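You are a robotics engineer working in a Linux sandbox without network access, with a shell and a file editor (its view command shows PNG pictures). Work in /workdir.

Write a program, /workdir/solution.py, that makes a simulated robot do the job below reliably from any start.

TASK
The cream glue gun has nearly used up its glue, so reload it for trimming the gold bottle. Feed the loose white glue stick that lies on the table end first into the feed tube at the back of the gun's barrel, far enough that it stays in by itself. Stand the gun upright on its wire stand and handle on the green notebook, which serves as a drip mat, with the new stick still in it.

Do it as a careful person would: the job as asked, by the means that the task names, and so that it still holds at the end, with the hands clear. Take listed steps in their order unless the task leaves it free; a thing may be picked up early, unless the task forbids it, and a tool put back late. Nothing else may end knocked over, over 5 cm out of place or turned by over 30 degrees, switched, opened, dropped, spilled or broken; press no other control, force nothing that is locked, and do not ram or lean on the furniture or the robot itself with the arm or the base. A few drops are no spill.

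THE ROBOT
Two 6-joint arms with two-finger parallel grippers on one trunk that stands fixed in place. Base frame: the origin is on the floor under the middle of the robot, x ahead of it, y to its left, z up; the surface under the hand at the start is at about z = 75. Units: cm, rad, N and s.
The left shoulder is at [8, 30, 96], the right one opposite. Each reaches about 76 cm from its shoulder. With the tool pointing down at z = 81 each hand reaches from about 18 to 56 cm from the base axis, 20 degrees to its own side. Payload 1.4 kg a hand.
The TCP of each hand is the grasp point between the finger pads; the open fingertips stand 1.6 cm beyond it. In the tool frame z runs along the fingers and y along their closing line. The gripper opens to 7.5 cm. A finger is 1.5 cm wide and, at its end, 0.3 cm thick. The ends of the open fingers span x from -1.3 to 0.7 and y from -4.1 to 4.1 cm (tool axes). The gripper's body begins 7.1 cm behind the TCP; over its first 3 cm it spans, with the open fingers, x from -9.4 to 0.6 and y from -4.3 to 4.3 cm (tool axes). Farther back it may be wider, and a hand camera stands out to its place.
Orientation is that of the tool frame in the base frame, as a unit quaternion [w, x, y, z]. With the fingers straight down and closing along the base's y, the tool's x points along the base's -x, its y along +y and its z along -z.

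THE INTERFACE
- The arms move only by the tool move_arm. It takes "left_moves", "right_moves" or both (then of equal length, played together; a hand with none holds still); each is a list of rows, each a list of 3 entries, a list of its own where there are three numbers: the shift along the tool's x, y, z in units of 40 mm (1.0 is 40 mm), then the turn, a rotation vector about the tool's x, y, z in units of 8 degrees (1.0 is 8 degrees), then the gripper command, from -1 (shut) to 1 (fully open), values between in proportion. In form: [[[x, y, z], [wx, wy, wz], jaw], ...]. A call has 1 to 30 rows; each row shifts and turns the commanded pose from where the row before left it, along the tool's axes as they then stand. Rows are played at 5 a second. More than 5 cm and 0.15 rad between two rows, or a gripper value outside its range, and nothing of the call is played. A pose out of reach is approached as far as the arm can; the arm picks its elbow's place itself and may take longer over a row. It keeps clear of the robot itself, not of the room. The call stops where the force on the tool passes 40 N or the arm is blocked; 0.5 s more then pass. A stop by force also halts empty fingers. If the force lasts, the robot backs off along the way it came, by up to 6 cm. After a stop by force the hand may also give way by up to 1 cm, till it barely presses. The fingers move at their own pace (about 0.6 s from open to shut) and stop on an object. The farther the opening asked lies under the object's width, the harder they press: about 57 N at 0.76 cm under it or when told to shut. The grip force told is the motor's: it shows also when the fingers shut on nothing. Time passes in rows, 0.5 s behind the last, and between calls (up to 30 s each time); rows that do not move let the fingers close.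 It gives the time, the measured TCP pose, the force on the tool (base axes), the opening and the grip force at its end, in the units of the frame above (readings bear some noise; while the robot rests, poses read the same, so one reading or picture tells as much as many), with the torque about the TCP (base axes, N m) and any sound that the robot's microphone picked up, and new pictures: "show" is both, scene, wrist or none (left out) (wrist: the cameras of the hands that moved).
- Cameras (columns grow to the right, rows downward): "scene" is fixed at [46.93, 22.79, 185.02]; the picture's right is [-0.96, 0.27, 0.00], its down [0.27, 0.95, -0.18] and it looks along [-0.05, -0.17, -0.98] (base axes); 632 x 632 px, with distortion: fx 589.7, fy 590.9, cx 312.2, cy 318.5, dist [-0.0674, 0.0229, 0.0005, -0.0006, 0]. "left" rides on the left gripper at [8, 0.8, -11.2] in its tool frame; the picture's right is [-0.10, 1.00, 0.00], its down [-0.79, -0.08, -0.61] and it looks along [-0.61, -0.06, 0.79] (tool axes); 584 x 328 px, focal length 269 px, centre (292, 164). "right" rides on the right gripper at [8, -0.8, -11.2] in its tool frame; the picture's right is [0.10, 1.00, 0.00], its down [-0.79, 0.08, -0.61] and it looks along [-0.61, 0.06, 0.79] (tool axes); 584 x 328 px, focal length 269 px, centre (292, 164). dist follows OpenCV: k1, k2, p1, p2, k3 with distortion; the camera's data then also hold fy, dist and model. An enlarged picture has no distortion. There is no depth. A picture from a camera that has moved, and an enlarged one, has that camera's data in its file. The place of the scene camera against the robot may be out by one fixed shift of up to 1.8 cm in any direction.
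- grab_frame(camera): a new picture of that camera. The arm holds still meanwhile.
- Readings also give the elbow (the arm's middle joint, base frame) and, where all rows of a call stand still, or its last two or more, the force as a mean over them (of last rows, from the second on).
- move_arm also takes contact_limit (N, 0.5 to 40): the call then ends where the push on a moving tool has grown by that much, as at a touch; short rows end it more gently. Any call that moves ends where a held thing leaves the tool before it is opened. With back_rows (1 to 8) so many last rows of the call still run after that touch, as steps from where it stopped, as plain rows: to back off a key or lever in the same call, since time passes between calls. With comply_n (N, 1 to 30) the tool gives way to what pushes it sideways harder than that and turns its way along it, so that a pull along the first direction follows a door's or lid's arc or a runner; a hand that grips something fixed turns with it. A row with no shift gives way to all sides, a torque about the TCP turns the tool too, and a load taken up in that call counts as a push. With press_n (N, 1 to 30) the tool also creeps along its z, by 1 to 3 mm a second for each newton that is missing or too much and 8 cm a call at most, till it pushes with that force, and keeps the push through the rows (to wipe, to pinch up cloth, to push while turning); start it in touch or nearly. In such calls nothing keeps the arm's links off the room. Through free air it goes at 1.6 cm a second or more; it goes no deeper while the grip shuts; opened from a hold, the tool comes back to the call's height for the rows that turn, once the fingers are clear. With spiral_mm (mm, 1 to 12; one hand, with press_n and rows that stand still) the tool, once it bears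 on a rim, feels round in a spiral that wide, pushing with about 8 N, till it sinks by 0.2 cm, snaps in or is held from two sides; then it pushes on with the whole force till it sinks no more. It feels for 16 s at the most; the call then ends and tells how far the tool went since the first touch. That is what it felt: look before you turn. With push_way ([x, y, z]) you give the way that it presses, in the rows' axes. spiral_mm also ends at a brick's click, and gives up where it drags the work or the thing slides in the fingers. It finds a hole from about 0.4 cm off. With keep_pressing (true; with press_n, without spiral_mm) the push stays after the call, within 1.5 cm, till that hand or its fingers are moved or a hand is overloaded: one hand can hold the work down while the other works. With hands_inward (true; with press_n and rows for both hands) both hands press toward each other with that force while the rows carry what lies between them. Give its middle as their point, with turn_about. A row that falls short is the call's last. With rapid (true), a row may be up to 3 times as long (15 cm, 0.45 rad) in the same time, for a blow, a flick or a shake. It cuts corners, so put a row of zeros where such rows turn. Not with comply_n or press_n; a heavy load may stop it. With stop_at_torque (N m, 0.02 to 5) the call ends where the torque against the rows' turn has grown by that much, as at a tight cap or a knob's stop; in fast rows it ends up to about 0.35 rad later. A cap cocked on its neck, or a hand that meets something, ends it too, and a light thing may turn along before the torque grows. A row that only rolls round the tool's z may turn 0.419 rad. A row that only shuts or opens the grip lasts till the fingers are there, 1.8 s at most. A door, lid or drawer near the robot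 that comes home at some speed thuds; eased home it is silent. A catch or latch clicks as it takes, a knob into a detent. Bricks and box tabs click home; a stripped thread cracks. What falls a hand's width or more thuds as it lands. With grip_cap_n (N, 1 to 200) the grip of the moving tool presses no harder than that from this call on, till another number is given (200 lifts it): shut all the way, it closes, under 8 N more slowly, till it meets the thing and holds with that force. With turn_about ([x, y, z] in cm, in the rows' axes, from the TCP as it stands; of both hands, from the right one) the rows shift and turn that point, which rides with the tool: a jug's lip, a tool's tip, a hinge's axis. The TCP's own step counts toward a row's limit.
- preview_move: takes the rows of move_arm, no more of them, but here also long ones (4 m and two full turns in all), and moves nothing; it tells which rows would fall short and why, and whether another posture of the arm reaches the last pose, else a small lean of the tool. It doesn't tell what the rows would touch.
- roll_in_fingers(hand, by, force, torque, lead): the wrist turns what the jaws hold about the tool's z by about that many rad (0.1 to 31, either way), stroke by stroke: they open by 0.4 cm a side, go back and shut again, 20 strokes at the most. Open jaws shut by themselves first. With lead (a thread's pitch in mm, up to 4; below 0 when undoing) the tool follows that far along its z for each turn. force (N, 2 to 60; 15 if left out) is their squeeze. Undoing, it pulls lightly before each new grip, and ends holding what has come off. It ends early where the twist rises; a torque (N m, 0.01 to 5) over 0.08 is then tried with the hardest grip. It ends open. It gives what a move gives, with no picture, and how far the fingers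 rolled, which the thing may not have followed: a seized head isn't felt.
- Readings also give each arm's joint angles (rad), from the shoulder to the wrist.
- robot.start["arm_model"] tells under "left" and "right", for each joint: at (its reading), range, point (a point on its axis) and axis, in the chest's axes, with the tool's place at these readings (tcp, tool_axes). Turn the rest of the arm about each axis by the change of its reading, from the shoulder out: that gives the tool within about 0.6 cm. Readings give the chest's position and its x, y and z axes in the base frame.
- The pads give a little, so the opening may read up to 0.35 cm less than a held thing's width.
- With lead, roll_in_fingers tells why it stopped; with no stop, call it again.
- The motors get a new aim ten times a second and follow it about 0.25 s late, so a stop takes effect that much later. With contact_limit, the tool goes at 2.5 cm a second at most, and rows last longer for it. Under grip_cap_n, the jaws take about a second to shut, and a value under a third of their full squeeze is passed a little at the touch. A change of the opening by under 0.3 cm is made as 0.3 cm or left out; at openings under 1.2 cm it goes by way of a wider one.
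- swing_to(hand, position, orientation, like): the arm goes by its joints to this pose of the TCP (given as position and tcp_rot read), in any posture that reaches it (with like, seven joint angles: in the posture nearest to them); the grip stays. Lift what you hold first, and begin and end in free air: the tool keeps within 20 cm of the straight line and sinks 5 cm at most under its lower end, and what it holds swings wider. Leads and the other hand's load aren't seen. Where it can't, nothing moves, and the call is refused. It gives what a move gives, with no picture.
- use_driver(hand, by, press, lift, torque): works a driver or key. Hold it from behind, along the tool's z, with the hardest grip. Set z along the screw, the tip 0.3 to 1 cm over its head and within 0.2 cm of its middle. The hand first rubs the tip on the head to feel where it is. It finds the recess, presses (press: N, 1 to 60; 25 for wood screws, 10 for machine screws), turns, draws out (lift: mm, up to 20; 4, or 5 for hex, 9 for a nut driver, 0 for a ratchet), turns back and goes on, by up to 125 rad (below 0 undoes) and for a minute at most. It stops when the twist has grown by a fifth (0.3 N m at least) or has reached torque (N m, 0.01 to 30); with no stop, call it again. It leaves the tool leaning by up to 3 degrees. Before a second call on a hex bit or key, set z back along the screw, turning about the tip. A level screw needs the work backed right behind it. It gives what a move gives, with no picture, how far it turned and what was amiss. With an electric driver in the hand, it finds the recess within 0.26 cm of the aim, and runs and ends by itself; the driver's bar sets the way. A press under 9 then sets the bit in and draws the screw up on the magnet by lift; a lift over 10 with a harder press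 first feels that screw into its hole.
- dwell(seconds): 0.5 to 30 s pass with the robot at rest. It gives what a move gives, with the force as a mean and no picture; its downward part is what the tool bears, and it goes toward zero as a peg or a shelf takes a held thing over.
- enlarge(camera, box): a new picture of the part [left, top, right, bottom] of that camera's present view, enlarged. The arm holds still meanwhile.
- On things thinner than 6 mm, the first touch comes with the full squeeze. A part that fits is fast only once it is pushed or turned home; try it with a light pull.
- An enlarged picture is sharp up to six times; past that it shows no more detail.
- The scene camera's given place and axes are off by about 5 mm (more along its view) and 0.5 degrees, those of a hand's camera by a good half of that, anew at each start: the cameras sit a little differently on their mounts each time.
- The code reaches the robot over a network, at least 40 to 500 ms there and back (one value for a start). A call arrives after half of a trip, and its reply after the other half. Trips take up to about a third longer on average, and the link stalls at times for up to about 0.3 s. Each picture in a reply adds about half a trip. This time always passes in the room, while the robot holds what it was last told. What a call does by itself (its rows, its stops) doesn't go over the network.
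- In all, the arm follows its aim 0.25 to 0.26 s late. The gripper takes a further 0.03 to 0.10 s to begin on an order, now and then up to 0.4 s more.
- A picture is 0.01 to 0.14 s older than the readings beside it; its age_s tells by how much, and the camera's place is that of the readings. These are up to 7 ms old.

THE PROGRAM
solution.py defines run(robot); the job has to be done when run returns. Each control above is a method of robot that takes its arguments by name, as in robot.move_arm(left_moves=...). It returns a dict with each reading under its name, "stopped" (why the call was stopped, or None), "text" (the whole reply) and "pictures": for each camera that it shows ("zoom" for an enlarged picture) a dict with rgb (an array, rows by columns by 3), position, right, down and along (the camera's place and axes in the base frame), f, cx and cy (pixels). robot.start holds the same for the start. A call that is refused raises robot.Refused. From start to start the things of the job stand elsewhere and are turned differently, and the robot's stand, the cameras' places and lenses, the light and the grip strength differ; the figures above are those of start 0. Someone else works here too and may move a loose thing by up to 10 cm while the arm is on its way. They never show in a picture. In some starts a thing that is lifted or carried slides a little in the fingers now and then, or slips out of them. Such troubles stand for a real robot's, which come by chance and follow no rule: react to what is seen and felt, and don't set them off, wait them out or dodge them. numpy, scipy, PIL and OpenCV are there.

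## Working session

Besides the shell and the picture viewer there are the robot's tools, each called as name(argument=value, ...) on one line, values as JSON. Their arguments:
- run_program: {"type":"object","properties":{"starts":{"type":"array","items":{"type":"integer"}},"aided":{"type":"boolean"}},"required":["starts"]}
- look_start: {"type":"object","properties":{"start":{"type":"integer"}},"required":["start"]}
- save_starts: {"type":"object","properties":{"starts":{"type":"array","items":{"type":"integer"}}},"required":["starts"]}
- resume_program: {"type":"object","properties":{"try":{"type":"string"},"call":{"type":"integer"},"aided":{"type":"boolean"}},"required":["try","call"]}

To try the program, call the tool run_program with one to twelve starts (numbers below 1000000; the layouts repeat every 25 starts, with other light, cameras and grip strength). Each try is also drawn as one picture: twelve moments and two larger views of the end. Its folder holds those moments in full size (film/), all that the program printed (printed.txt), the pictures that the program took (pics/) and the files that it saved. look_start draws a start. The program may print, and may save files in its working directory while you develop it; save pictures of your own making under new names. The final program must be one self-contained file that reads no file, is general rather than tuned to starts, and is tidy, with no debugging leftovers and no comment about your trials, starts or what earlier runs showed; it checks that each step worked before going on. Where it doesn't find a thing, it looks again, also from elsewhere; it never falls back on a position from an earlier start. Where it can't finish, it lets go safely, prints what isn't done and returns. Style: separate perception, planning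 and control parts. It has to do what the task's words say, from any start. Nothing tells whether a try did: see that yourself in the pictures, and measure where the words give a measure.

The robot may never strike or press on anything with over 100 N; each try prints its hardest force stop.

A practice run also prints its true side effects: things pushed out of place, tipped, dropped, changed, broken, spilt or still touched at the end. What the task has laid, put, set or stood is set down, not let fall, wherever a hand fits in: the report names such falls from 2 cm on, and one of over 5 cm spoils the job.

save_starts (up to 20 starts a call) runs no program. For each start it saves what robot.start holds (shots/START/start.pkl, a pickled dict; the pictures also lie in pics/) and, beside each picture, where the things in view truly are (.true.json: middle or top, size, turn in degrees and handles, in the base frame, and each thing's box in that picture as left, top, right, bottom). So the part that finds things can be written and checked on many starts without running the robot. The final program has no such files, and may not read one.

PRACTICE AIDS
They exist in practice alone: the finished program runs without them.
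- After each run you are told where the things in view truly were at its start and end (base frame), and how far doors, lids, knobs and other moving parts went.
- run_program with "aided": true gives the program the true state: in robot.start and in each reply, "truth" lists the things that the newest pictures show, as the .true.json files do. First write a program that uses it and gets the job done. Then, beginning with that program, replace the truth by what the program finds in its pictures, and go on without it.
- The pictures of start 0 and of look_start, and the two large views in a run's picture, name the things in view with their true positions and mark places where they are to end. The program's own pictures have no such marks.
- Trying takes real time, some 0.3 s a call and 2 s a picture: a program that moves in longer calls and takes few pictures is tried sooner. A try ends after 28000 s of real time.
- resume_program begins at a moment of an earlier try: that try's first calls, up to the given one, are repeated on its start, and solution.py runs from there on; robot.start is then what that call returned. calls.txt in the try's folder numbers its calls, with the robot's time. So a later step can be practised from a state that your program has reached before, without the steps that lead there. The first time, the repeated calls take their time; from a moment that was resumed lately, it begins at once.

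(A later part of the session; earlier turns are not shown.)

run_program(starts=[25,26,27,28,29,30,31,32,33,34,35,36], aided=true)

```text
start 25: the program ran to its end; ended at 125 s after 113 calls; force stops 0; side effects: none; picture: runs/016_start25/film.png
truly, at the start (base frame, cm): glue stick middle [50.0, -27.0, 75.5], turned 0.0 degrees; glue gun feed tube top [57.0, -6.2, 84.9], turned 0.0 degrees; glue gun middle [57.0, -7.3, 81.4], turned -90.0 degrees; notebook middle [54.6, 34.2, 75.6], turned 164.0 degrees; glue gun trigger middle [57.0, -8.4, 79.4], slid to -0.0 (shut 0.0, open 1.4); wooden gift tag middle [64.5, -39.0, 75.1], turned -78.0 degrees; red satin ribbon middle [70.0, -26.6, 75.2], its own corners [[58.4, -25.2, 75.0], [58.7, -28.9, 75.0], [81.4, -27.5, 75.7], [81.4, -24.2, 75.1]], 100% lying open; gold rhinestone strip middle [71.4, -20.9, 75.1], its own corners [[60.1, -21.8, 75.1], [60.3, -23.2, 75.1], [82.9, -20.7, 75.1], [82.7, -19.2, 75.1]], 100% lying open; box lid middle [67.5, -51.0, 80.2], turned -84.0 degrees; wire stand middle [57.0, -0.8, 76.0], turned to -0.0 degrees (shut 0.0, open 62.0); gift box middle [67.5, -51.0, 77.6], turned -84.0 degrees; gold rosette middle [77.5, -31.0, 75.4], turned -80.0 degrees; silver rhinestone strip middle [70.2, 8.0, 75.1], its own corners [[59.6, 11.7, 75.1], [59.2, 10.2, 75.1], [81.1, 5.1, 75.1], [81.5, 6.6, 75.1]], 100% lying open; silver rosette middle [80.0, -35.5, 75.4], turned -60.0 degrees; glue stick cup middle [66.5, -63.5, 78.0], turned -90.0 degrees
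truly, at the end (base frame, cm): glue stick middle [57.5, 37.2, 88.8], turned -167.0 degrees; glue gun feed tube top [54.4, 34.0, 86.2], turned 136.0 degrees; glue gun middle [55.2, 34.8, 82.7], turned 46.0 degrees; notebook middle [54.6, 34.2, 75.6], turned 163.0 degrees; heat switch middle [57.9, 35.2, 83.3], slid to 0.0 (shut 0.0, open 0.6); glue gun trigger middle [56.0, 35.6, 80.7], slid to -0.0 (shut 0.0, open 1.4); wire stand middle [50.8, 30.1, 77.3], turned to -0.0 degrees (shut 0.0, open 62.0); box lid middle [67.5, -51.0, 80.2], turned -84.0 degrees; wooden gift tag middle [64.5, -39.0, 75.1], turned -78.0 degrees
truly, parts that move: glue gun trigger slides from 0 (shut) to 14 (open) mm: -0 at the start, -0 to -0 on the way, -0 at the end; wire stand turns from 0 (shut) to 62 (open) degrees: -0 at the start, -0 to 1.2 on the way, -0 at the end; heat switch slides from 0 (shut) to 6 (open) mm: 0 at the start, 0 to 0 on the way, 0 at the end; dial turns from 0 (shut) to 355 (open) degrees: 0 at the start, 0 to 0 on the way, 0 at the end
Done: the stick is 4.0 cm deep in the gun, which stands on the notebook.

start 26: the program ran to its end; ended at 203 s after 156 calls; force stops 0; side effects: none; picture: runs/016_start26/film.png
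truly, at the start (base frame, cm): glue stick middle [45.0, -27.0, 75.5], turned 0.0 degrees; glue gun feed tube top [52.0, -6.2, 84.9], turned 0.0 degrees; glue gun middle [52.0, -7.3, 81.4], turned -90.0 degrees; notebook middle [55.2, 37.8, 75.6], turned -155.0 degrees; heat switch middle [50.3, -9.5, 82.0], slid to 0.0 (shut 0.0, open 0.6); wooden gift tag middle [59.5, -39.0, 75.1], turned -78.0 degrees; glue gun trigger middle [52.0, -8.4, 79.4], slid to -0.0 (shut 0.0, open 1.4); red satin ribbon middle [65.0, -26.6, 75.2], its own corners [[53.4, -25.2, 75.0], [53.7, -28.9, 75.0], [76.4, -27.5, 75.7], [76.4, -24.2, 75.1]], 100% lying open; gold rhinestone strip middle [66.4, -20.9, 75.1], its own corners [[55.1, -21.8, 75.1], [55.3, -23.2, 75.1], [77.9, -20.7, 75.1], [77.7, -19.2, 75.1]], 100% lying open; box lid middle [62.5, -51.0, 80.2], turned -84.0 degrees; gift box middle [62.5, -51.0, 77.6], turned -84.0 degrees; wire stand middle [52.0, -0.8, 76.0], turned to -0.0 degrees (shut 0.0, open 62.0); gold rosette middle [72.5, -31.0, 75.4], turned -80.0 degrees; silver rhinestone strip middle [65.2, 8.0, 75.1], its own corners [[54.6, 11.7, 75.1], [54.2, 10.2, 75.1], [76.1, 5.1, 75.1], [76.5, 6.6, 75.1]], 100% lying open; silver rosette middle [75.0, -35.5, 75.4], turned -60.0 degrees; paint dish middle [72.0, 52.0, 76.7], turned -90.0 degrees
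truly, at the end (base frame, cm): glue stick middle [58.5, 35.2, 88.9], turned 111.0 degrees; glue gun feed tube top [55.1, 38.0, 86.2], turned 50.0 degrees; glue gun middle [55.9, 37.3, 82.7], turned -40.0 degrees; notebook middle [55.2, 37.8, 75.6], turned -155.0 degrees; wire stand middle [51.0, 41.4, 77.3], turned to -0.0 degrees (shut 0.0, open 62.0); heat switch middle [56.5, 34.6, 83.3], slid to 0.0 (shut 0.0, open 0.6); box lid middle [62.5, -51.0, 80.2], turned -84.0 degrees; wooden gift tag middle [59.5, -39.0, 75.1], turned -78.0 degrees; gift box middle [62.5, -51.0, 77.6], turned -84.0 degrees; glue stick cup middle [61.5, -63.5, 78.0], turned -90.0 degrees
truly, parts that move: heat switch slides from 0 (shut) to 6 (open) mm: 0 at the start, 0 to 0 on the way, 0 at the end; glue gun trigger slides from 0 (shut) to 14 (open) mm: -0 at the start, -0 to -0 on the way, -0 at the end; wire stand turns from 0 (shut) to 62 (open) degrees: -0 at the start, -0 to 1.4 on the way, -0 at the end; dial turns from 0 (shut) to 355 (open) degrees: 0 at the start, 0 to 0 on the way, 0 at the end
Done: the stick is 3.9 cm deep in the gun, which stands on the notebook.

start 27: the program ran to its end; ended at 156 s after 123 calls; force stops 0; side effects: none; picture: runs/016_start27/film.png
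truly, at the start (base frame, cm): glue stick middle [45.0, -27.0, 75.5], turned 0.0 degrees; glue gun feed tube top [52.0, -6.2, 84.9], turned 0.0 degrees; glue gun middle [52.0, -7.3, 81.4], turned -90.0 degrees; notebook middle [45.8, 27.0, 75.6], turned 114.0 degrees; heat switch middle [50.3, -9.5, 82.0], slid to 0.0 (shut 0.0, open 0.6); wooden gift tag middle [59.5, -39.0, 75.1], turned -78.0 degrees; glue gun trigger middle [52.0, -8.4, 79.4], slid to -0.0 (shut 0.0, open 1.4); red satin ribbon middle [65.0, -26.6, 75.2], its own corners [[53.4, -25.2, 75.0], [53.7, -28.9, 75.0], [76.4, -27.5, 75.7], [76.4, -24.2, 75.1]], 100% lying open; gold rhinestone strip middle [66.4, -20.9, 75.1], its own corners [[55.1, -21.8, 75.1], [55.3, -23.2, 75.1], [77.9, -20.7, 75.1], [77.7, -19.2, 75.1]], 100% lying open; box lid middle [62.5, -51.0, 80.2], turned -84.0 degrees; gift box middle [62.5, -51.0, 77.6], turned -84.0 degrees; wire stand middle [52.0, -0.8, 76.0], turned to -0.0 degrees (shut 0.0, open 62.0); gold rosette middle [72.5, -31.0, 75.4], turned -80.0 degrees; silver rhinestone strip middle [65.2, 8.0, 75.1], its own corners [[54.6, 11.7, 75.1], [54.2, 10.2, 75.1], [76.1, 5.1, 75.1], [76.5, 6.6, 75.1]], 100% lying open; silver rosette middle [75.0, -35.5, 75.4], turned -60.0 degrees; paint dish middle [72.0, 52.0, 76.7], turned -90.0 degrees
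truly, at the end (base frame, cm): glue stick middle [50.9, 26.8, 88.8], turned 135.0 degrees; glue gun feed tube top [46.5, 27.2, 86.2], turned 87.0 degrees; glue gun middle [47.5, 27.1, 82.7], turned -3.0 degrees; notebook middle [45.8, 27.0, 75.6], turned 114.0 degrees; wire stand middle [41.1, 27.5, 77.3], turned to -0.0 degrees (shut 0.0, open 62.0); heat switch middle [49.7, 25.3, 83.3], slid to 0.0 (shut 0.0, open 0.6); glue gun trigger middle [48.7, 27.0, 80.7], slid to -0.0 (shut 0.0, open 1.4); box lid middle [62.5, -51.0, 80.2], turned -84.0 degrees; wooden gift tag middle [59.5, -39.0, 75.1], turned -78.0 degrees; gift box middle [62.5, -51.0, 77.6], turned -84.0 degrees; glue stick cup middle [61.5, -63.5, 78.0], turned -90.0 degrees
truly, parts that move: heat switch slides from 0 (shut) to 6 (open) mm: 0 at the start, 0 to 0 on the way, 0 at the end; glue gun trigger slides from 0 (shut) to 14 (open) mm: -0 at the start, -0 to -0 on the way, -0 at the end; wire stand turns from 0 (shut) to 62 (open) degrees: -0 at the start, -0 to 1 on the way, -0 at the end
Done: the stick is 3.9 cm deep in the gun, which stands on the notebook.

start 28: the program ran to its end; ended at 119 s after 113 calls; force stops 0; side effects: none; picture: runs/016_start28/film.png
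truly, at the start (base frame, cm): glue stick middle [45.0, -27.0, 75.5], turned 0.0 degrees; glue gun feed tube top [52.0, -6.2, 84.9], turned 0.0 degrees; glue gun middle [52.0, -7.3, 81.4], turned -90.0 degrees; notebook middle [47.3, 25.0, 75.6], turned -122.0 degrees; heat switch middle [50.3, -9.5, 82.0], slid to 0.0 (shut 0.0, open 0.6); wooden gift tag middle [59.5, -39.0, 75.1], turned -78.0 degrees; glue gun trigger middle [52.0, -8.4, 79.4], slid to -0.0 (shut 0.0, open 1.4); red satin ribbon middle [65.0, -26.6, 75.2], its own corners [[53.4, -25.2, 75.0], [53.7, -28.9, 75.0], [76.4, -27.5, 75.7], [76.4, -24.2, 75.1]], 100% lying open; gold rhinestone strip middle [66.4, -20.9, 75.1], its own corners [[55.1, -21.8, 75.1], [55.3, -23.2, 75.1], [77.9, -20.7, 75.1], [77.7, -19.2, 75.1]], 100% lying open; box lid middle [62.5, -51.0, 80.2], turned -84.0 degrees; gift box middle [62.5, -51.0, 77.6], turned -84.0 degrees; wire stand middle [52.0, -0.8, 76.0], turned to -0.0 degrees (shut 0.0, open 62.0); gold rosette middle [72.5, -31.0, 75.4], turned -80.0 degrees; silver rhinestone strip middle [65.2, 8.0, 75.1], its own corners [[54.6, 11.7, 75.1], [54.2, 10.2, 75.1], [76.1, 5.1, 75.1], [76.5, 6.6, 75.1]], 100% lying open; silver rosette middle [75.0, -35.5, 75.4], turned -60.0 degrees; paint dish middle [72.0, 52.0, 76.7], turned -90.0 degrees
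truly, at the end (base frame, cm): glue stick middle [49.4, 21.1, 88.8], turned -172.0 degrees; glue gun feed tube top [47.4, 24.9, 86.2], turned 29.0 degrees; glue gun middle [47.9, 23.9, 82.7], turned -61.0 degrees; notebook middle [47.3, 25.0, 75.6], turned -122.0 degrees; wire stand middle [44.8, 29.6, 77.3], turned to 0.2 degrees (shut 0.0, open 62.0); heat switch middle [47.6, 21.2, 83.3], slid to 0.0 (shut 0.0, open 0.6); glue gun trigger middle [48.5, 22.9, 80.7], slid to -0.0 (shut 0.0, open 1.4); box lid middle [62.5, -51.0, 80.2], turned -84.0 degrees; wooden gift tag middle [59.5, -39.0, 75.1], turned -78.0 degrees; gift box middle [62.5, -51.0, 77.6], turned -84.0 degrees; glue stick cup middle [61.5, -63.5, 78.0], turned -90.0 degrees
truly, parts that move: heat switch slides from 0 (shut) to 6 (open) mm: 0 at the start, 0 to 0 on the way, 0 at the end; glue gun trigger slides from 0 (shut) to 14 (open) mm: -0 at the start, -0 to -0 on the way, -0 at the end; wire stand turns from 0 (shut) to 62 (open) degrees: -0 at the start, -0 to 0.5 on the way, 0.2 at the end
Done: the stick is 3.9 cm deep in the gun, which stands on the notebook.

start 29: the program ran to its end; ended at 360 s after 421 calls; force stops 0; side effects: glue gun tipped; glue gun was dropped, not set down; glue gun was let fall 7 cm into its place; picture: runs/016_start29/film.png
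truly, at the start (base frame, cm): glue stick middle [55.0, -27.0, 75.5], turned 0.0 degrees; glue gun feed tube top [62.0, -6.2, 84.9], turned 0.0 degrees; glue gun middle [62.0, -7.3, 81.4], turned -90.0 degrees; notebook middle [65.1, 27.7, 75.6], turned -46.0 degrees; heat switch middle [60.3, -9.5, 82.0], slid to 0.0 (shut 0.0, open 0.6); glue gun trigger middle [62.0, -8.4, 79.4], slid to -0.0 (shut 0.0, open 1.4); wooden gift tag middle [69.5, -39.0, 75.1], turned -78.0 degrees; red satin ribbon middle [75.0, -26.6, 75.2], its own corners [[63.4, -25.2, 75.0], [63.7, -28.9, 75.0], [86.4, -27.5, 75.7], [86.4, -24.2, 75.1]], 100% lying open; wire stand middle [62.0, -0.8, 76.0], turned to -0.0 degrees (shut 0.0, open 62.0); box lid middle [72.5, -51.0, 80.2], turned -84.0 degrees; gold rhinestone strip middle [76.4, -20.9, 75.1], its own corners [[65.1, -21.8, 75.1], [65.3, -23.2, 75.1], [87.9, -20.7, 75.1], [87.7, -19.2, 75.1]], 100% lying open; gift box middle [72.5, -51.0, 77.6], turned -84.0 degrees; silver rhinestone strip middle [75.2, 8.0, 75.1], its own corners [[64.6, 11.7, 75.1], [64.2, 10.2, 75.1], [86.1, 5.1, 75.1], [86.5, 6.6, 75.1]], 100% lying open; gold rosette middle [82.5, -31.0, 75.4], turned -80.0 degrees
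truly, at the end (base frame, cm): glue stick middle [47.2, -13.6, 76.5], turned 169.0 degrees; glue gun feed tube top [48.3, -8.7, 76.8], turned -140.0 degrees; glue gun middle [51.9, -8.6, 77.0], turned -71.0 degrees; notebook middle [65.1, 27.7, 75.6], turned -46.0 degrees
truly, parts that move: heat switch slides from 0 (shut) to 6 (open) mm: 0 at the start, 0 to 0 on the way, -0 at the end; glue gun trigger slides from 0 (shut) to 14 (open) mm: -0 at the start, -0 to -0 on the way, -0 at the end; wire stand turns from 0 (shut) to 62 (open) degrees: -0 at the start, -0 to 0.4 on the way, 0 at the end
Trouble: the glue gun has slid in the fingers.
Trouble: the standing glue gun is nowhere to be seen.
Trouble: the standing glue gun is nowhere to be seen.
Trouble: the standing glue gun is nowhere to be seen.
Trouble: the standing glue gun is nowhere to be seen.
Trouble: the standing glue gun is nowhere to be seen.
Trouble: the standing glue gun is nowhere to be seen.
Trouble: the standing glue gun is nowhere to be seen.
Trouble: the standing glue gun is nowhere to be seen.
Not done: the gun was not seen to stand on the notebook.

start 30: the program ran to its end; ended at 138 s after 107 calls; force stops 0; side effects: none; picture: runs/016_start30/film.png
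truly, at the start (base frame, cm): glue stick middle [45.0, -27.0, 75.5], turned 0.0 degrees; glue gun feed tube top [52.0, -6.2, 84.9], turned 0.0 degrees; glue gun middle [52.0, -7.3, 81.4], turned -90.0 degrees; notebook middle [42.1, 24.2, 75.6], turned 100.0 degrees; heat switch middle [50.3, -9.5, 82.0], slid to 0.0 (shut 0.0, open 0.6); wooden gift tag middle [59.5, -39.0, 75.1], turned -78.0 degrees; glue gun trigger middle [52.0, -8.4, 79.4], slid to -0.0 (shut 0.0, open 1.4); red satin ribbon middle [65.0, -26.6, 75.2], its own corners [[53.4, -25.2, 75.0], [53.7, -28.9, 75.0], [76.4, -27.5, 75.7], [76.4, -24.2, 75.1]], 100% lying open; gold rhinestone strip middle [66.4, -20.9, 75.1], its own corners [[55.1, -21.8, 75.1], [55.3, -23.2, 75.1], [77.9, -20.7, 75.1], [77.7, -19.2, 75.1]], 100% lying open; box lid middle [62.5, -51.0, 80.2], turned -84.0 degrees; gift box middle [62.5, -51.0, 77.6], turned -84.0 degrees; wire stand middle [52.0, -0.8, 76.0], turned to -0.0 degrees (shut 0.0, open 62.0); gold rosette middle [72.5, -31.0, 75.4], turned -80.0 degrees; silver rhinestone strip middle [65.2, 8.0, 75.1], its own corners [[54.6, 11.7, 75.1], [54.2, 10.2, 75.1], [76.1, 5.1, 75.1], [76.5, 6.6, 75.1]], 100% lying open; silver rosette middle [75.0, -35.5, 75.4], turned -60.0 degrees; paint dish middle [72.0, 52.0, 76.7], turned -90.0 degrees
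truly, at the end (base frame, cm): glue stick middle [45.5, 27.1, 88.8], turned -84.0 degrees; glue gun feed tube top [42.3, 24.5, 86.2], turned 130.0 degrees; glue gun middle [43.1, 25.1, 82.7], turned 40.0 degrees; notebook middle [42.1, 24.2, 75.6], turned 100.0 degrees; heat switch middle [45.9, 25.3, 83.3], slid to 0.0 (shut 0.0, open 0.6); glue gun trigger middle [44.0, 25.9, 80.7], slid to -0.0 (shut 0.0, open 1.4); wire stand middle [38.1, 21.0, 77.3], turned to 0.6 degrees (shut 0.0, open 62.0); box lid middle [62.5, -51.0, 80.2], turned -84.0 degrees; wooden gift tag middle [59.5, -39.0, 75.1], turned -78.0 degrees; gift box middle [62.5, -51.0, 77.6], turned -84.0 degrees; glue stick cup middle [61.5, -63.5, 78.0], turned -90.0 degrees
truly, parts that move: heat switch slides from 0 (shut) to 6 (open) mm: 0 at the start, 0 to 0 on the way, 0 at the end; glue gun trigger slides from 0 (shut) to 14 (open) mm: -0 at the start, -0 to -0 on the way, -0 at the end; wire stand turns from 0 (shut) to 62 (open) degrees: -0 at the start, -0 to 1 on the way, 0.6 at the end
Done: the stick is 4.2 cm deep in the gun, which stands on the notebook.

start 31: the program ran to its end; ended at 122 s after 112 calls; force stops 0; side effects: none; picture: runs/016_start31/film.png
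truly, at the start (base frame, cm): glue stick middle [55.0, -27.0, 75.5], turned 0.0 degrees; glue gun feed tube top [62.0, -6.2, 84.9], turned 0.0 degrees; glue gun middle [62.0, -7.3, 81.4], turned -90.0 degrees; notebook middle [60.3, 31.1, 75.6], turned 91.0 degrees; glue gun trigger middle [62.0, -8.4, 79.4], slid to -0.0 (shut 0.0, open 1.4); wooden gift tag middle [69.5, -39.0, 75.1], turned -78.0 degrees; red satin ribbon middle [75.0, -26.6, 75.2], its own corners [[63.4, -25.2, 75.0], [63.7, -28.9, 75.0], [86.4, -27.5, 75.7], [86.4, -24.2, 75.1]], 100% lying open; wire stand middle [62.0, -0.8, 76.0], turned to -0.0 degrees (shut 0.0, open 62.0); box lid middle [72.5, -51.0, 80.2], turned -84.0 degrees; gold rhinestone strip middle [76.4, -20.9, 75.1], its own corners [[65.1, -21.8, 75.1], [65.3, -23.2, 75.1], [87.9, -20.7, 75.1], [87.7, -19.2, 75.1]], 100% lying open; silver rhinestone strip middle [75.2, 8.0, 75.1], its own corners [[64.6, 11.7, 75.1], [64.2, 10.2, 75.1], [86.1, 5.1, 75.1], [86.5, 6.6, 75.1]], 100% lying open; gold rosette middle [82.5, -31.0, 75.4], turned -80.0 degrees
truly, at the end (base frame, cm): glue stick middle [64.7, 29.4, 88.8], turned 56.0 degrees; glue gun feed tube top [60.7, 31.4, 86.2], turned 64.0 degrees; glue gun middle [61.6, 30.9, 82.7], turned -26.0 degrees; notebook middle [60.3, 31.1, 75.6], turned 91.0 degrees; wire stand middle [55.9, 33.8, 77.3], turned to -0.0 degrees (shut 0.0, open 62.0); heat switch middle [62.9, 28.4, 83.3], slid to 0.0 (shut 0.0, open 0.6); glue gun trigger middle [62.7, 30.4, 80.7], slid to -0.0 (shut 0.0, open 1.4)
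truly, parts that move: glue gun trigger slides from 0 (shut) to 14 (open) mm: -0 at the start, -0 to -0 on the way, -0 at the end; wire stand turns from 0 (shut) to 62 (open) degrees: -0 at the start, -0 to 0.6 on the way, -0 at the end; heat switch slides from 0 (shut) to 6 (open) mm: 0 at the start, 0 to 0 on the way, 0 at the end; dial turns from 0 (shut) to 355 (open) degrees: 0 at the start, 0 to 0 on the way, 0 at the end
Done: the stick is 3.7 cm deep in the gun, which stands on the notebook.

start 32: the program ran to its end; ended at 184 s after 118 calls; force stops 0; side effects: none; picture: runs/016_start32/film.png
truly, at the start (base frame, cm): glue stick middle [50.0, -27.0, 75.5], turned 0.0 degrees; glue gun feed tube top [57.0, -6.2, 84.9], turned 0.0 degrees; glue gun middle [57.0, -7.3, 81.4], turned -90.0 degrees; notebook middle [47.5, 31.4, 75.6], turned -48.0 degrees; glue gun trigger middle [57.0, -8.4, 79.4], slid to -0.0 (shut 0.0, open 1.4); wooden gift tag middle [64.5, -39.0, 75.1], turned -78.0 degrees; red satin ribbon middle [70.0, -26.6, 75.2], its own corners [[58.4, -25.2, 75.0], [58.7, -28.9, 75.0], [81.4, -27.5, 75.7], [81.4, -24.2, 75.1]], 100% lying open; gold rhinestone strip middle [71.4, -20.9, 75.1], its own corners [[60.1, -21.8, 75.1], [60.3, -23.2, 75.1], [82.9, -20.7, 75.1], [82.7, -19.2, 75.1]], 100% lying open; box lid middle [67.5, -51.0, 80.2], turned -84.0 degrees; wire stand middle [57.0, -0.8, 76.0], turned to -0.0 degrees (shut 0.0, open 62.0); gift box middle [67.5, -51.0, 77.6], turned -84.0 degrees; silver rhinestone strip middle [70.2, 8.0, 75.1], its own corners [[59.6, 11.7, 75.1], [59.2, 10.2, 75.1], [81.1, 5.1, 75.1], [81.5, 6.6, 75.1]], 100% lying open; gold rosette middle [77.5, -31.0, 75.4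], turned -80.0 degrees; silver rosette middle [80.0, -35.5, 75.4], turned -60.0 degrees; glue stick cup middle [66.5, -63.5, 78.0], turned -90.0 degrees
truly, at the end (base frame, cm): glue stick middle [53.6, 32.1, 88.8], turned -51.0 degrees; glue gun feed tube top [49.4, 30.9, 86.2], turned 105.0 degrees; glue gun middle [50.4, 31.2, 82.7], turned 15.0 degrees; notebook middle [47.5, 31.4, 75.6], turned -48.0 degrees; heat switch middle [53.0, 30.2, 83.3], slid to 0.0 (shut 0.0, open 0.6); wire stand middle [44.2, 29.5, 77.3], turned to 0.4 degrees (shut 0.0, open 62.0); glue gun trigger middle [51.5, 31.5, 80.7], slid to -0.0 (shut 0.0, open 1.4); box lid middle [67.5, -51.0, 80.2], turned -84.0 degrees; wooden gift tag middle [64.5, -39.0, 75.1], turned -78.0 degrees
truly, parts that move: glue gun trigger slides from 0 (shut) to 14 (open) mm: -0 at the start, -0 to -0 on the way, -0 at the end; wire stand turns from 0 (shut) to 62 (open) degrees: -0 at the start, -0 to 1.2 on the way, 0.4 at the end; heat switch slides from 0 (shut) to 6 (open) mm: 0 at the start, 0 to 0 on the way, 0 at the end; dial turns from 0 (shut) to 355 (open) degrees: 0 at the start, 0 to 0 on the way, 0 at the end
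Done: the stick is 3.7 cm deep in the gun, which stands on the notebook.

start 33: the program ran to its end; ended at 125 s after 107 calls; force stops 0; side effects: none; picture: runs/016_start33/film.png
truly, at the start (base frame, cm): glue stick middle [50.0, -27.0, 75.5], turned 0.0 degrees; glue gun feed tube top [57.0, -6.2, 84.9], turned 0.0 degrees; glue gun middle [57.0, -7.3, 81.4], turned -90.0 degrees; notebook middle [56.6, 24.5, 75.6], turned -7.0 degrees; glue gun trigger middle [57.0, -8.4, 79.4], slid to -0.0 (shut 0.0, open 1.4); wooden gift tag middle [64.5, -39.0, 75.1], turned -78.0 degrees; red satin ribbon middle [70.0, -26.6, 75.2], its own corners [[58.4, -25.2, 75.0], [58.7, -28.9, 75.0], [81.4, -27.5, 75.7], [81.4, -24.2, 75.1]], 100% lying open; gold rhinestone strip middle [71.4, -20.9, 75.1], its own corners [[60.1, -21.8, 75.1], [60.3, -23.2, 75.1], [82.9, -20.7, 75.1], [82.7, -19.2, 75.1]], 100% lying open; box lid middle [67.5, -51.0, 80.2], turned -84.0 degrees; wire stand middle [57.0, -0.8, 76.0], turned to -0.0 degrees (shut 0.0, open 62.0); gift box middle [67.5, -51.0, 77.6], turned -84.0 degrees; silver rhinestone strip middle [70.2, 8.0, 75.1], its own corners [[59.6, 11.7, 75.1], [59.2, 10.2, 75.1], [81.1, 5.1, 75.1], [81.5, 6.6, 75.1]], 100% lying open; gold rosette middle [77.5, -31.0, 75.4], turned -80.0 degrees; silver rosette middle [80.0, -35.5, 75.4], turned -60.0 degrees; glue stick cup middle [66.5, -63.5, 78.0], turned -90.0 degrees
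truly, at the end (base frame, cm): glue stick middle [58.7, 20.5, 88.8], turned 53.0 degrees; glue gun feed tube top [57.0, 24.5, 86.2], turned 25.0 degrees; glue gun middle [57.4, 23.5, 82.7], turned -65.0 degrees; notebook middle [56.6, 24.5, 75.6], turned -7.0 degrees; wire stand middle [54.7, 29.4, 77.3], turned to -0.0 degrees (shut 0.0, open 62.0); heat switch middle [56.8, 20.8, 83.3], slid to 0.0 (shut 0.0, open 0.6); glue gun trigger middle [57.9, 22.5, 80.7], slid to -0.0 (shut 0.0, open 1.4); box lid middle [67.5, -51.0, 80.2], turned -84.0 degrees; wooden gift tag middle [64.5, -39.0, 75.1], turned -78.0 degrees
truly, parts that move: glue gun trigger slides from 0 (shut) to 14 (open) mm: -0 at the start, -0 to -0 on the way, -0 at the end; wire stand turns from 0 (shut) to 62 (open) degrees: -0 at the start, -0 to 0.8 on the way, -0 at the end; heat switch slides from 0 (shut) to 6 (open) mm: 0 at the start, 0 to 0 on the way, 0 at the end
Done: the stick is 4.0 cm deep in the gun, which stands on the notebook.

start 34: the program ran to its end; ended at 156 s after 112 calls; force stops 0; side effects: none; picture: runs/016_start34/film.png
truly, at the start (base frame, cm): glue stick middle [55.0, -27.0, 75.5], turned 0.0 degrees; glue gun feed tube top [62.0, -6.2, 84.9], turned 0.0 degrees; glue gun middle [62.0, -7.3, 81.4], turned -90.0 degrees; notebook middle [58.6, 32.6, 75.6], turned -39.0 degrees; glue gun trigger middle [62.0, -8.4, 79.4], slid to -0.0 (shut 0.0, open 1.4); wooden gift tag middle [69.5, -39.0, 75.1], turned -78.0 degrees; red satin ribbon middle [75.0, -26.6, 75.2], its own corners [[63.4, -25.2, 75.0], [63.7, -28.9, 75.0], [86.4, -27.5, 75.7], [86.4, -24.2, 75.1]], 100% lying open; wire stand middle [62.0, -0.8, 76.0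], turned to -0.0 degrees (shut 0.0, open 62.0); box lid middle [72.5, -51.0, 80.2], turned -84.0 degrees; gold rhinestone strip middle [76.4, -20.9, 75.1], its own corners [[65.1, -21.8, 75.1], [65.3, -23.2, 75.1], [87.9, -20.7, 75.1], [87.7, -19.2, 75.1]], 100% lying open; gift box middle [72.5, -51.0, 77.6], turned -84.0 degrees; silver rhinestone strip middle [75.2, 8.0, 75.1], its own corners [[64.6, 11.7, 75.1], [64.2, 10.2, 75.1], [86.1, 5.1, 75.1], [86.5, 6.6, 75.1]], 100% lying open
truly, at the end (base frame, cm): glue stick middle [63.3, 34.1, 88.7], turned 170.0 degrees; glue gun feed tube top [59.3, 32.3, 86.2], turned 114.0 degrees; glue gun middle [60.3, 32.7, 82.7], turned 24.0 degrees; notebook middle [58.6, 32.6, 75.6], turned -40.0 degrees; wire stand middle [54.4, 30.1, 77.3], turned to -0.0 degrees (shut 0.0, open 62.0); glue gun trigger middle [61.4, 33.2, 80.7], slid to -0.0 (shut 0.0, open 1.4); heat switch middle [63.0, 32.1, 83.3], slid to 0.0 (shut 0.0, open 0.6)
truly, parts that move: glue gun trigger slides from 0 (shut) to 14 (open) mm: -0 at the start, -0 to -0 on the way, -0 at the end; wire stand turns from 0 (shut) to 62 (open) degrees: -0 at the start, -0 to 0.2 on the way, -0 at the end; heat switch slides from 0 (shut) to 6 (open) mm: 0 at the start, 0 to 0 on the way, 0 at the end; dial turns from 0 (shut) to 355 (open) degrees: 0 at the start, 0 to 0 on the way, 0 at the end
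Done: the stick is 4.0 cm deep in the gun, which stands on the notebook.

start 35: the program ran to its end; ended at 110 s after 103 calls; force stops 0; side effects: none; picture: runs/016_start35/film.png
truly, at the start (base frame, cm): glue stick middle [50.0, -27.0, 75.5], turned 0.0 degrees; glue gun feed tube top [57.0, -6.2, 84.9], turned 0.0 degrees; glue gun middle [57.0, -7.3, 81.4], turned -90.0 degrees; notebook middle [56.0, 29.0, 75.6], turned 17.0 degrees; glue gun trigger middle [57.0, -8.4, 79.4], slid to -0.0 (shut 0.0, open 1.4); wooden gift tag middle [64.5, -39.0, 75.1], turned -78.0 degrees; red satin ribbon middle [70.0, -26.6, 75.2], its own corners [[58.4, -25.2, 75.0], [58.7, -28.9, 75.0], [81.4, -27.5, 75.7], [81.4, -24.2, 75.1]], 100% lying open; gold rhinestone strip middle [71.4, -20.9, 75.1], its own corners [[60.1, -21.8, 75.1], [60.3, -23.2, 75.1], [82.9, -20.7, 75.1], [82.7, -19.2, 75.1]], 100% lying open; box lid middle [67.5, -51.0, 80.2], turned -84.0 degrees; wire stand middle [57.0, -0.8, 76.0], turned to -0.0 degrees (shut 0.0, open 62.0); gift box middle [67.5, -51.0, 77.6], turned -84.0 degrees; silver rhinestone strip middle [70.2, 8.0, 75.1], its own corners [[59.6, 11.7, 75.1], [59.2, 10.2, 75.1], [81.1, 5.1, 75.1], [81.5, 6.6, 75.1]], 100% lying open; gold rosette middle [77.5, -31.0, 75.4], turned -80.0 degrees; silver rosette middle [80.0, -35.5, 75.4], turned -60.0 degrees; glue stick cup middle [66.5, -63.5, 78.0], turned -90.0 degrees
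truly, at the end (base frame, cm): glue stick middle [59.4, 25.8, 88.8], turned 104.0 degrees; glue gun feed tube top [56.5, 29.1, 86.2], turned 42.0 degrees; glue gun middle [57.3, 28.3, 82.7], turned -48.0 degrees; notebook middle [56.0, 29.0, 75.6], turned 17.0 degrees; wire stand middle [52.9, 33.1, 77.3], turned to 0.0 degrees (shut 0.0, open 62.0); heat switch middle [57.5, 25.5, 83.3], slid to 0.0 (shut 0.0, open 0.6); glue gun trigger middle [58.1, 27.4, 80.7], slid to -0.0 (shut 0.0, open 1.4); box lid middle [67.5, -51.0, 80.2], turned -84.0 degrees; wooden gift tag middle [64.5, -39.0, 75.1], turned -78.0 degrees
truly, parts that move: glue gun trigger slides from 0 (shut) to 14 (open) mm: -0 at the start, -0 to -0 on the way, -0 at the end; wire stand turns from 0 (shut) to 62 (open) degrees: -0 at the start, -0 to 0.5 on the way, 0 at the end; heat switch slides from 0 (shut) to 6 (open) mm: 0 at the start, 0 to 0 on the way, 0 at the end; dial turns from 0 (shut) to 355 (open) degrees: 0 at the start, 0 to 0 on the way, 0 at the end
Done: the stick is 3.8 cm deep in the gun, which stands on the notebook.

start 36: the program ran to its end; ended at 159 s after 118 calls; force stops 0; side effects: none; picture: runs/016_start36/film.png
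truly, at the start (base frame, cm): glue stick middle [50.0, -27.0, 75.5], turned 0.0 degrees; glue gun feed tube top [57.0, -6.2, 84.9], turned 0.0 degrees; glue gun middle [57.0, -7.3, 81.4], turned -90.0 degrees; notebook middle [58.3, 33.6, 75.6], turned -7.0 degrees; glue gun trigger middle [57.0, -8.4, 79.4], slid to -0.0 (shut 0.0, open 1.4); wooden gift tag middle [64.5, -39.0, 75.1], turned -78.0 degrees; red satin ribbon middle [70.0, -26.6, 75.2], its own corners [[58.4, -25.2, 75.0], [58.7, -28.9, 75.0], [81.4, -27.5, 75.7], [81.4, -24.2, 75.1]], 100% lying open; gold rhinestone strip middle [71.4, -20.9, 75.1], its own corners [[60.1, -21.8, 75.1], [60.3, -23.2, 75.1], [82.9, -20.7, 75.1], [82.7, -19.2, 75.1]], 100% lying open; box lid middle [67.5, -51.0, 80.2], turned -84.0 degrees; wire stand middle [57.0, -0.8, 76.0], turned to -0.0 degrees (shut 0.0, open 62.0); gift box middle [67.5, -51.0, 77.6], turned -84.0 degrees; silver rhinestone strip middle [70.2, 8.0, 75.1], its own corners [[59.6, 11.7, 75.1], [59.2, 10.2, 75.1], [81.1, 5.1, 75.1], [81.5, 6.6, 75.1]], 100% lying open; gold rosette middle [77.5, -31.0, 75.4], turned -80.0 degrees; silver rosette middle [80.0, -35.5, 75.4], turned -60.0 degrees; glue stick cup middle [66.5, -63.5, 78.0], turned -90.0 degrees
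truly, at the end (base frame, cm): glue stick middle [61.6, 36.9, 88.8], turned 113.0 degrees; glue gun feed tube top [59.2, 33.2, 86.2], turned 145.0 degrees; glue gun middle [59.8, 34.0, 82.7], turned 55.0 degrees; notebook middle [58.3, 33.6, 75.6], turned -7.0 degrees; glue gun trigger middle [60.4, 35.0, 80.7], slid to -0.0 (shut 0.0, open 1.4); heat switch middle [62.4, 34.9, 83.3], slid to 0.0 (shut 0.0, open 0.6); wire stand middle [56.1, 28.8, 77.3], turned to 0.0 degrees (shut 0.0, open 62.0); box lid middle [67.5, -51.0, 80.2], turned -84.0 degrees; wooden gift tag middle [64.5, -39.0, 75.1], turned -78.0 degrees
truly, parts that move: glue gun trigger slides from 0 (shut) to 14 (open) mm: -0 at the start, -0 to -0 on the way, -0 at the end; wire stand turns from 0 (shut) to 62 (open) degrees: -0 at the start, -0 to 0.3 on the way, 0 at the end; heat switch slides from 0 (shut) to 6 (open) mm: 0 at the start, 0 to 0 on the way, 0 at the end; dial turns from 0 (shut) to 355 (open) degrees: 0 at the start, 0 to 0 on the way, 0 at the end
Done: the stick is 4.0 cm deep in the gun, which stands on the notebook.
```

```bash
cd /workdir/dev; python3 ev.py 016 | cut -c1-220; tail -n +1 ../runs/016_start29/log.txt | awk '/stick_depth/{f=1} f' | head -30 | cut -c1-220; echo; grep -vE "gauge|rod|push|dab" ../runs/016_start26/log.txt | cut -c1-200 | head -50
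```

```text
016_start25 114c 124s depth 3.86 tilt 0 z 82.7 feet 2.2 noz 0.6 yaw 136 stand -0.0 moved: red.ribbon 1.4/-1
     Done: the stick is 4.0 cm deep in the gun, which stands on the notebook.
016_start26 157c 201s depth 3.83 tilt 0 z 82.7 feet 2.1 noz 0.5 yaw 50 stand -0.0 moved: red.ribbon 1.4/-3
     Done: the stick is 3.9 cm deep in the gun, which stands on the notebook.
016_start27 124c 153s depth 3.87 tilt 0 z 82.7 feet 1.4 noz 1.5 yaw 87 stand -0.0 moved: red.ribbon 1.4/-2, silver.strip 1.1/1
     Done: the stick is 3.9 cm deep in the gun, which stands on the notebook.
016_start28 114c 118s depth 3.99 tilt 0 z 82.7 feet 2.0 noz 1.2 yaw 29 stand 0.2 moved: red.ribbon 1.6/-2, gold.strip 0.8/2
     Done: the stick is 3.9 cm deep in the gun, which stands on the notebook.
016_start29 422c 360s depth 3.97 tilt 93 z 77.0 feet -28.5 noz -19.2 yaw 19 stand 0.0 moved: red.ribbon 1.3/1
     Trouble: the glue gun has slid in the fingers. | Trouble: the standing glue gun is nowhere to be seen. | Trouble: the standing glue gun is nowhere to be seen. | Trouble: the standing glue gun is nowhere to be seen. 
016_start30 108c 136s depth 4.10 tilt 0 z 82.7 feet 1.8 noz 1.3 yaw 130 stand 0.6 moved: red.ribbon 1.7/-1, gold.strip 1.1/3
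     Done: the stick is 4.2 cm deep in the gun, which stands on the notebook.
016_start31 113c 121s depth 3.80 tilt 0 z 82.7 feet 1.7 noz 1.2 yaw 64 stand -0.0 moved: red.ribbon 0.9/-2, gold.strip 1.0/-0
     Done: the stick is 3.7 cm deep in the gun, which stands on the notebook.
016_start32 119c 181s depth 3.89 tilt 0 z 82.7 feet 0.7 noz 1.9 yaw 105 stand 0.4 moved: red.ribbon 1.8/-1, gold.strip 1.1/3, silver.strip 0.9/-0
     Done: the stick is 3.7 cm deep in the gun, which stands on the notebook.
016_start33 108c 123s depth 3.94 tilt 0 z 82.7 feet 1.3 noz 1.3 yaw 25 stand -0.0 moved: red.ribbon 1.7/-2, gold.strip 0.7/2
     Done: the stick is 4.0 cm deep in the gun, which stands on the notebook.
016_start34 113c 153s depth 3.95 tilt 0 z 82.7 feet 1.7 noz 1.0 yaw 114 stand -0.0 moved: red.ribbon 1.8/0, gold.strip 1.4/2
     Done: the stick is 4.0 cm deep in the gun, which stands on the notebook.
016_start35 104c 109s depth 3.88 tilt 0 z 82.7 feet 1.8 noz 0.8 yaw 42 stand 0.0 moved: red.ribbon 1.6/-1, gold.strip 0.8/2
     Done: the stick is 3.8 cm deep in the gun, which stands on the notebook.
016_start36 119c 156s depth 3.86 tilt 0 z 82.7 feet 1.3 noz 0.6 yaw 145 stand 0.0 moved: red.ribbon 1.5/-1, gold.strip 1.0/3
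     Done: the stick is 4.0 cm deep in the gun, which stands on the notebook.
[75] stick_depth 1.0 4.05 3.96
[78] book_at 0.46 [65.58 27.43 76.3 ] 134.31 0.99
[79] lifted 3.52 2.62 ([58.7, -6.3, 81.8], 9.0, 8)
[79] PRINT Trouble: the glue gun has slid in the fingers.
[80] STOPPED stopped in row 1 (left hand): the held thing left the tool; the commanded pose is now the measured one
[87] gun_at 0.17 0.0
[88] gun_at 0.11 0.28
[92] gun_at 0.17 0.0
[93] gun_at 0.1 0.28
[97] gun_at 0.17 0.0
[98] gun_at 0.1 0.26
[101] gun_at 0.26 0.35
[102] gun_at 0.15 0.0
[105] gun_at 0.4 0.32
[106] gun_at 0.2 0.01
[109] gun_at 0.34 0.01
[110] gun_at 0.2 0.03
[114] gun_at 0.28 0.48
[115] gun_at 0.12 0.29
[118] gun_at 0.14 0.53
[119] gun_at 0.41 0.14
[122] gun_at 0.16 0.09
[123] gun_at 0.15 0.04
[124] PRINT Trouble: the standing glue gun is nowhere to be seen.
[129] gun_at 0.17 0.0
[130] gun_at 0.1 0.28
[134] gun_at 0.17 0.0
[135] gun_at 0.1 0.26
[139] gun_at 0.17 0.0
[140] gun_at 0.1 0.26

[5] gun_at 0.56 0.8
[7] stick_at scene 0.96 [ 46.21 -28.9   75.55] -0.08
[12] gun_ahead 0.54 [-1.93  1.08  0.17] [ 0.29 -2.04 -1.47]
[15] gun_ahead 0.6 [-2.04  0.88  0.12] [ 1.39 -1.19 -2.8 ]
[18] held_gun 0.8 [53.29 -8.96 81.42] 0.13 0.57 [ 0.28 -0.5 ] ([52.0, -7.3, 81.4], 0.0, 0)
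[21] held_gun 0.79 [53.15 -9.04 81.42] 1.87 0.42 [-0.33 -0.26] ([51.9, -7.3, 81.4], 2.0, 1)
[23] stick_at scene 0.96 [ 46.21 -28.92  75.55] -0.08
[28] stick_at right 0.97 [ 45.05 -27.73  75.1 ] -3.69
[31] stick_at right 0.99 [ 45.06 -27.61  75.16] -3.48
[35] stick_at right 0.99 [ 45.07 -27.53  74.99] -3.35
[35] down 0.14 -0.06 0.43
[43] tip [-2.82 -2.59 -0.68] [ 4.1  -0.08  4.22] [0.86 0.01 0.52]
[47] tip [ 0.07 -1.61 -0.02] 0.15
[50] tip [ 0.05 -0.65  0.09] 0.2
[55] entered? [-0.14  0.33 -0.01] 0.25
[65] entered? [-0.13  0.31  0.05] 0.11
[77] entered? [-0.08  0.36  0.03] 0.25
[85] entered? [-0.08  0.37  0.05] 0.24
[95] entered? [-0.11  0.35  0.02] 0.24
[105] entered? [ 0.01  0.21 -0.02] 0.24
[124] held_gun 0.66 [53.   -9.26 81.48] 1.29 0.83 [-0.35 -0.75] ([51.7, -7.7, 81.4], 1.0, 1)
[125] stick_depth 1.0 3.95 3.83
[128] book_at 0.59 [56.11 36.79 76.3 ] 25.11 0.99
[129] lifted 3.46 3.46 ([51.1, -6.8, 86.8], 2.0, 5)
[129] stand [58.67 34.87 76.3 ] 53.11 2.26 0.76
[133] held_gun 0.75 [55.78 36.17 90.43] 54.13 3.39 [-2.86  1.82] ([54.4, 37.0, 90.6], 54.0, 4)
[135] held_gun 0.76 [56.65 36.34 86.13] 54.11 1.3 [-1.2   0.49] ([55.3, 37.2, 86.3], 53.0, 1)
[136] book_at 0.4 [56.16 36.65 76.3 ] 25.21 0.96
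[137] lower [ 0.05 -0.04  2.74] [-3.86 -2.76  0.56] ([55.5, 37.1, 85.6], 52.0, 1)
[138] lower [0.01 0.01 2.23] [-2.   -1.62  0.07] ([55.5, 37.2, 85.1], 52.0, 1)
[139] lower [-0.01  0.02  1.61] [0.83 0.37 0.47] ([55.5, 37.2, 84.5], 52.0, 1)
[140] lower [-0.11  0.01  0.59] [-1.8  -2.19  1.29] ([55.3, 37.1, 83.5], 52.0, 1)
[141] lower [0.14 0.02 0.13] [-1.51 -1.65  0.82] ([55.6, 37.2, 83.0], 52.0, 1)
[142] lower [ 0.14  0.02 -0.2 ] [ 0.54 -0.27  0.24] ([55.6, 37.2, 82.8], 52.0, 2)
[143] lower [ 0.14  0.03 -0.23] [ 3.25  0.89 -2.62] ([55.6, 37.2, 82.8], 52.0, 2)
[144] lower [ 0.34 -0.07 -0.3 ] [ 2.96  0.49 -4.81] ([55.8, 37.1, 82.8], 52.0, 2)
[145] held_gun 0.68 [57.15 36.22 82.84] 52.2 0.9 [ 0.75 -0.51] ([55.8, 37.1, 82.8], 52.0, 2)
[146] book_at 0.44 [56.17 36.65 76.3 ] 25.15 0.95
[153] gun_at 0.57 0.93
[154] stick_depth 0.99 3.9 3.83
[156] book_at 0.5 [56.13 36.73 76.3 ] 25.31 0.99
[156] final 2.14 0.36
[156] PRINT Done: the stick is 3.9 cm deep in the gun, which stands on the notebook.
```

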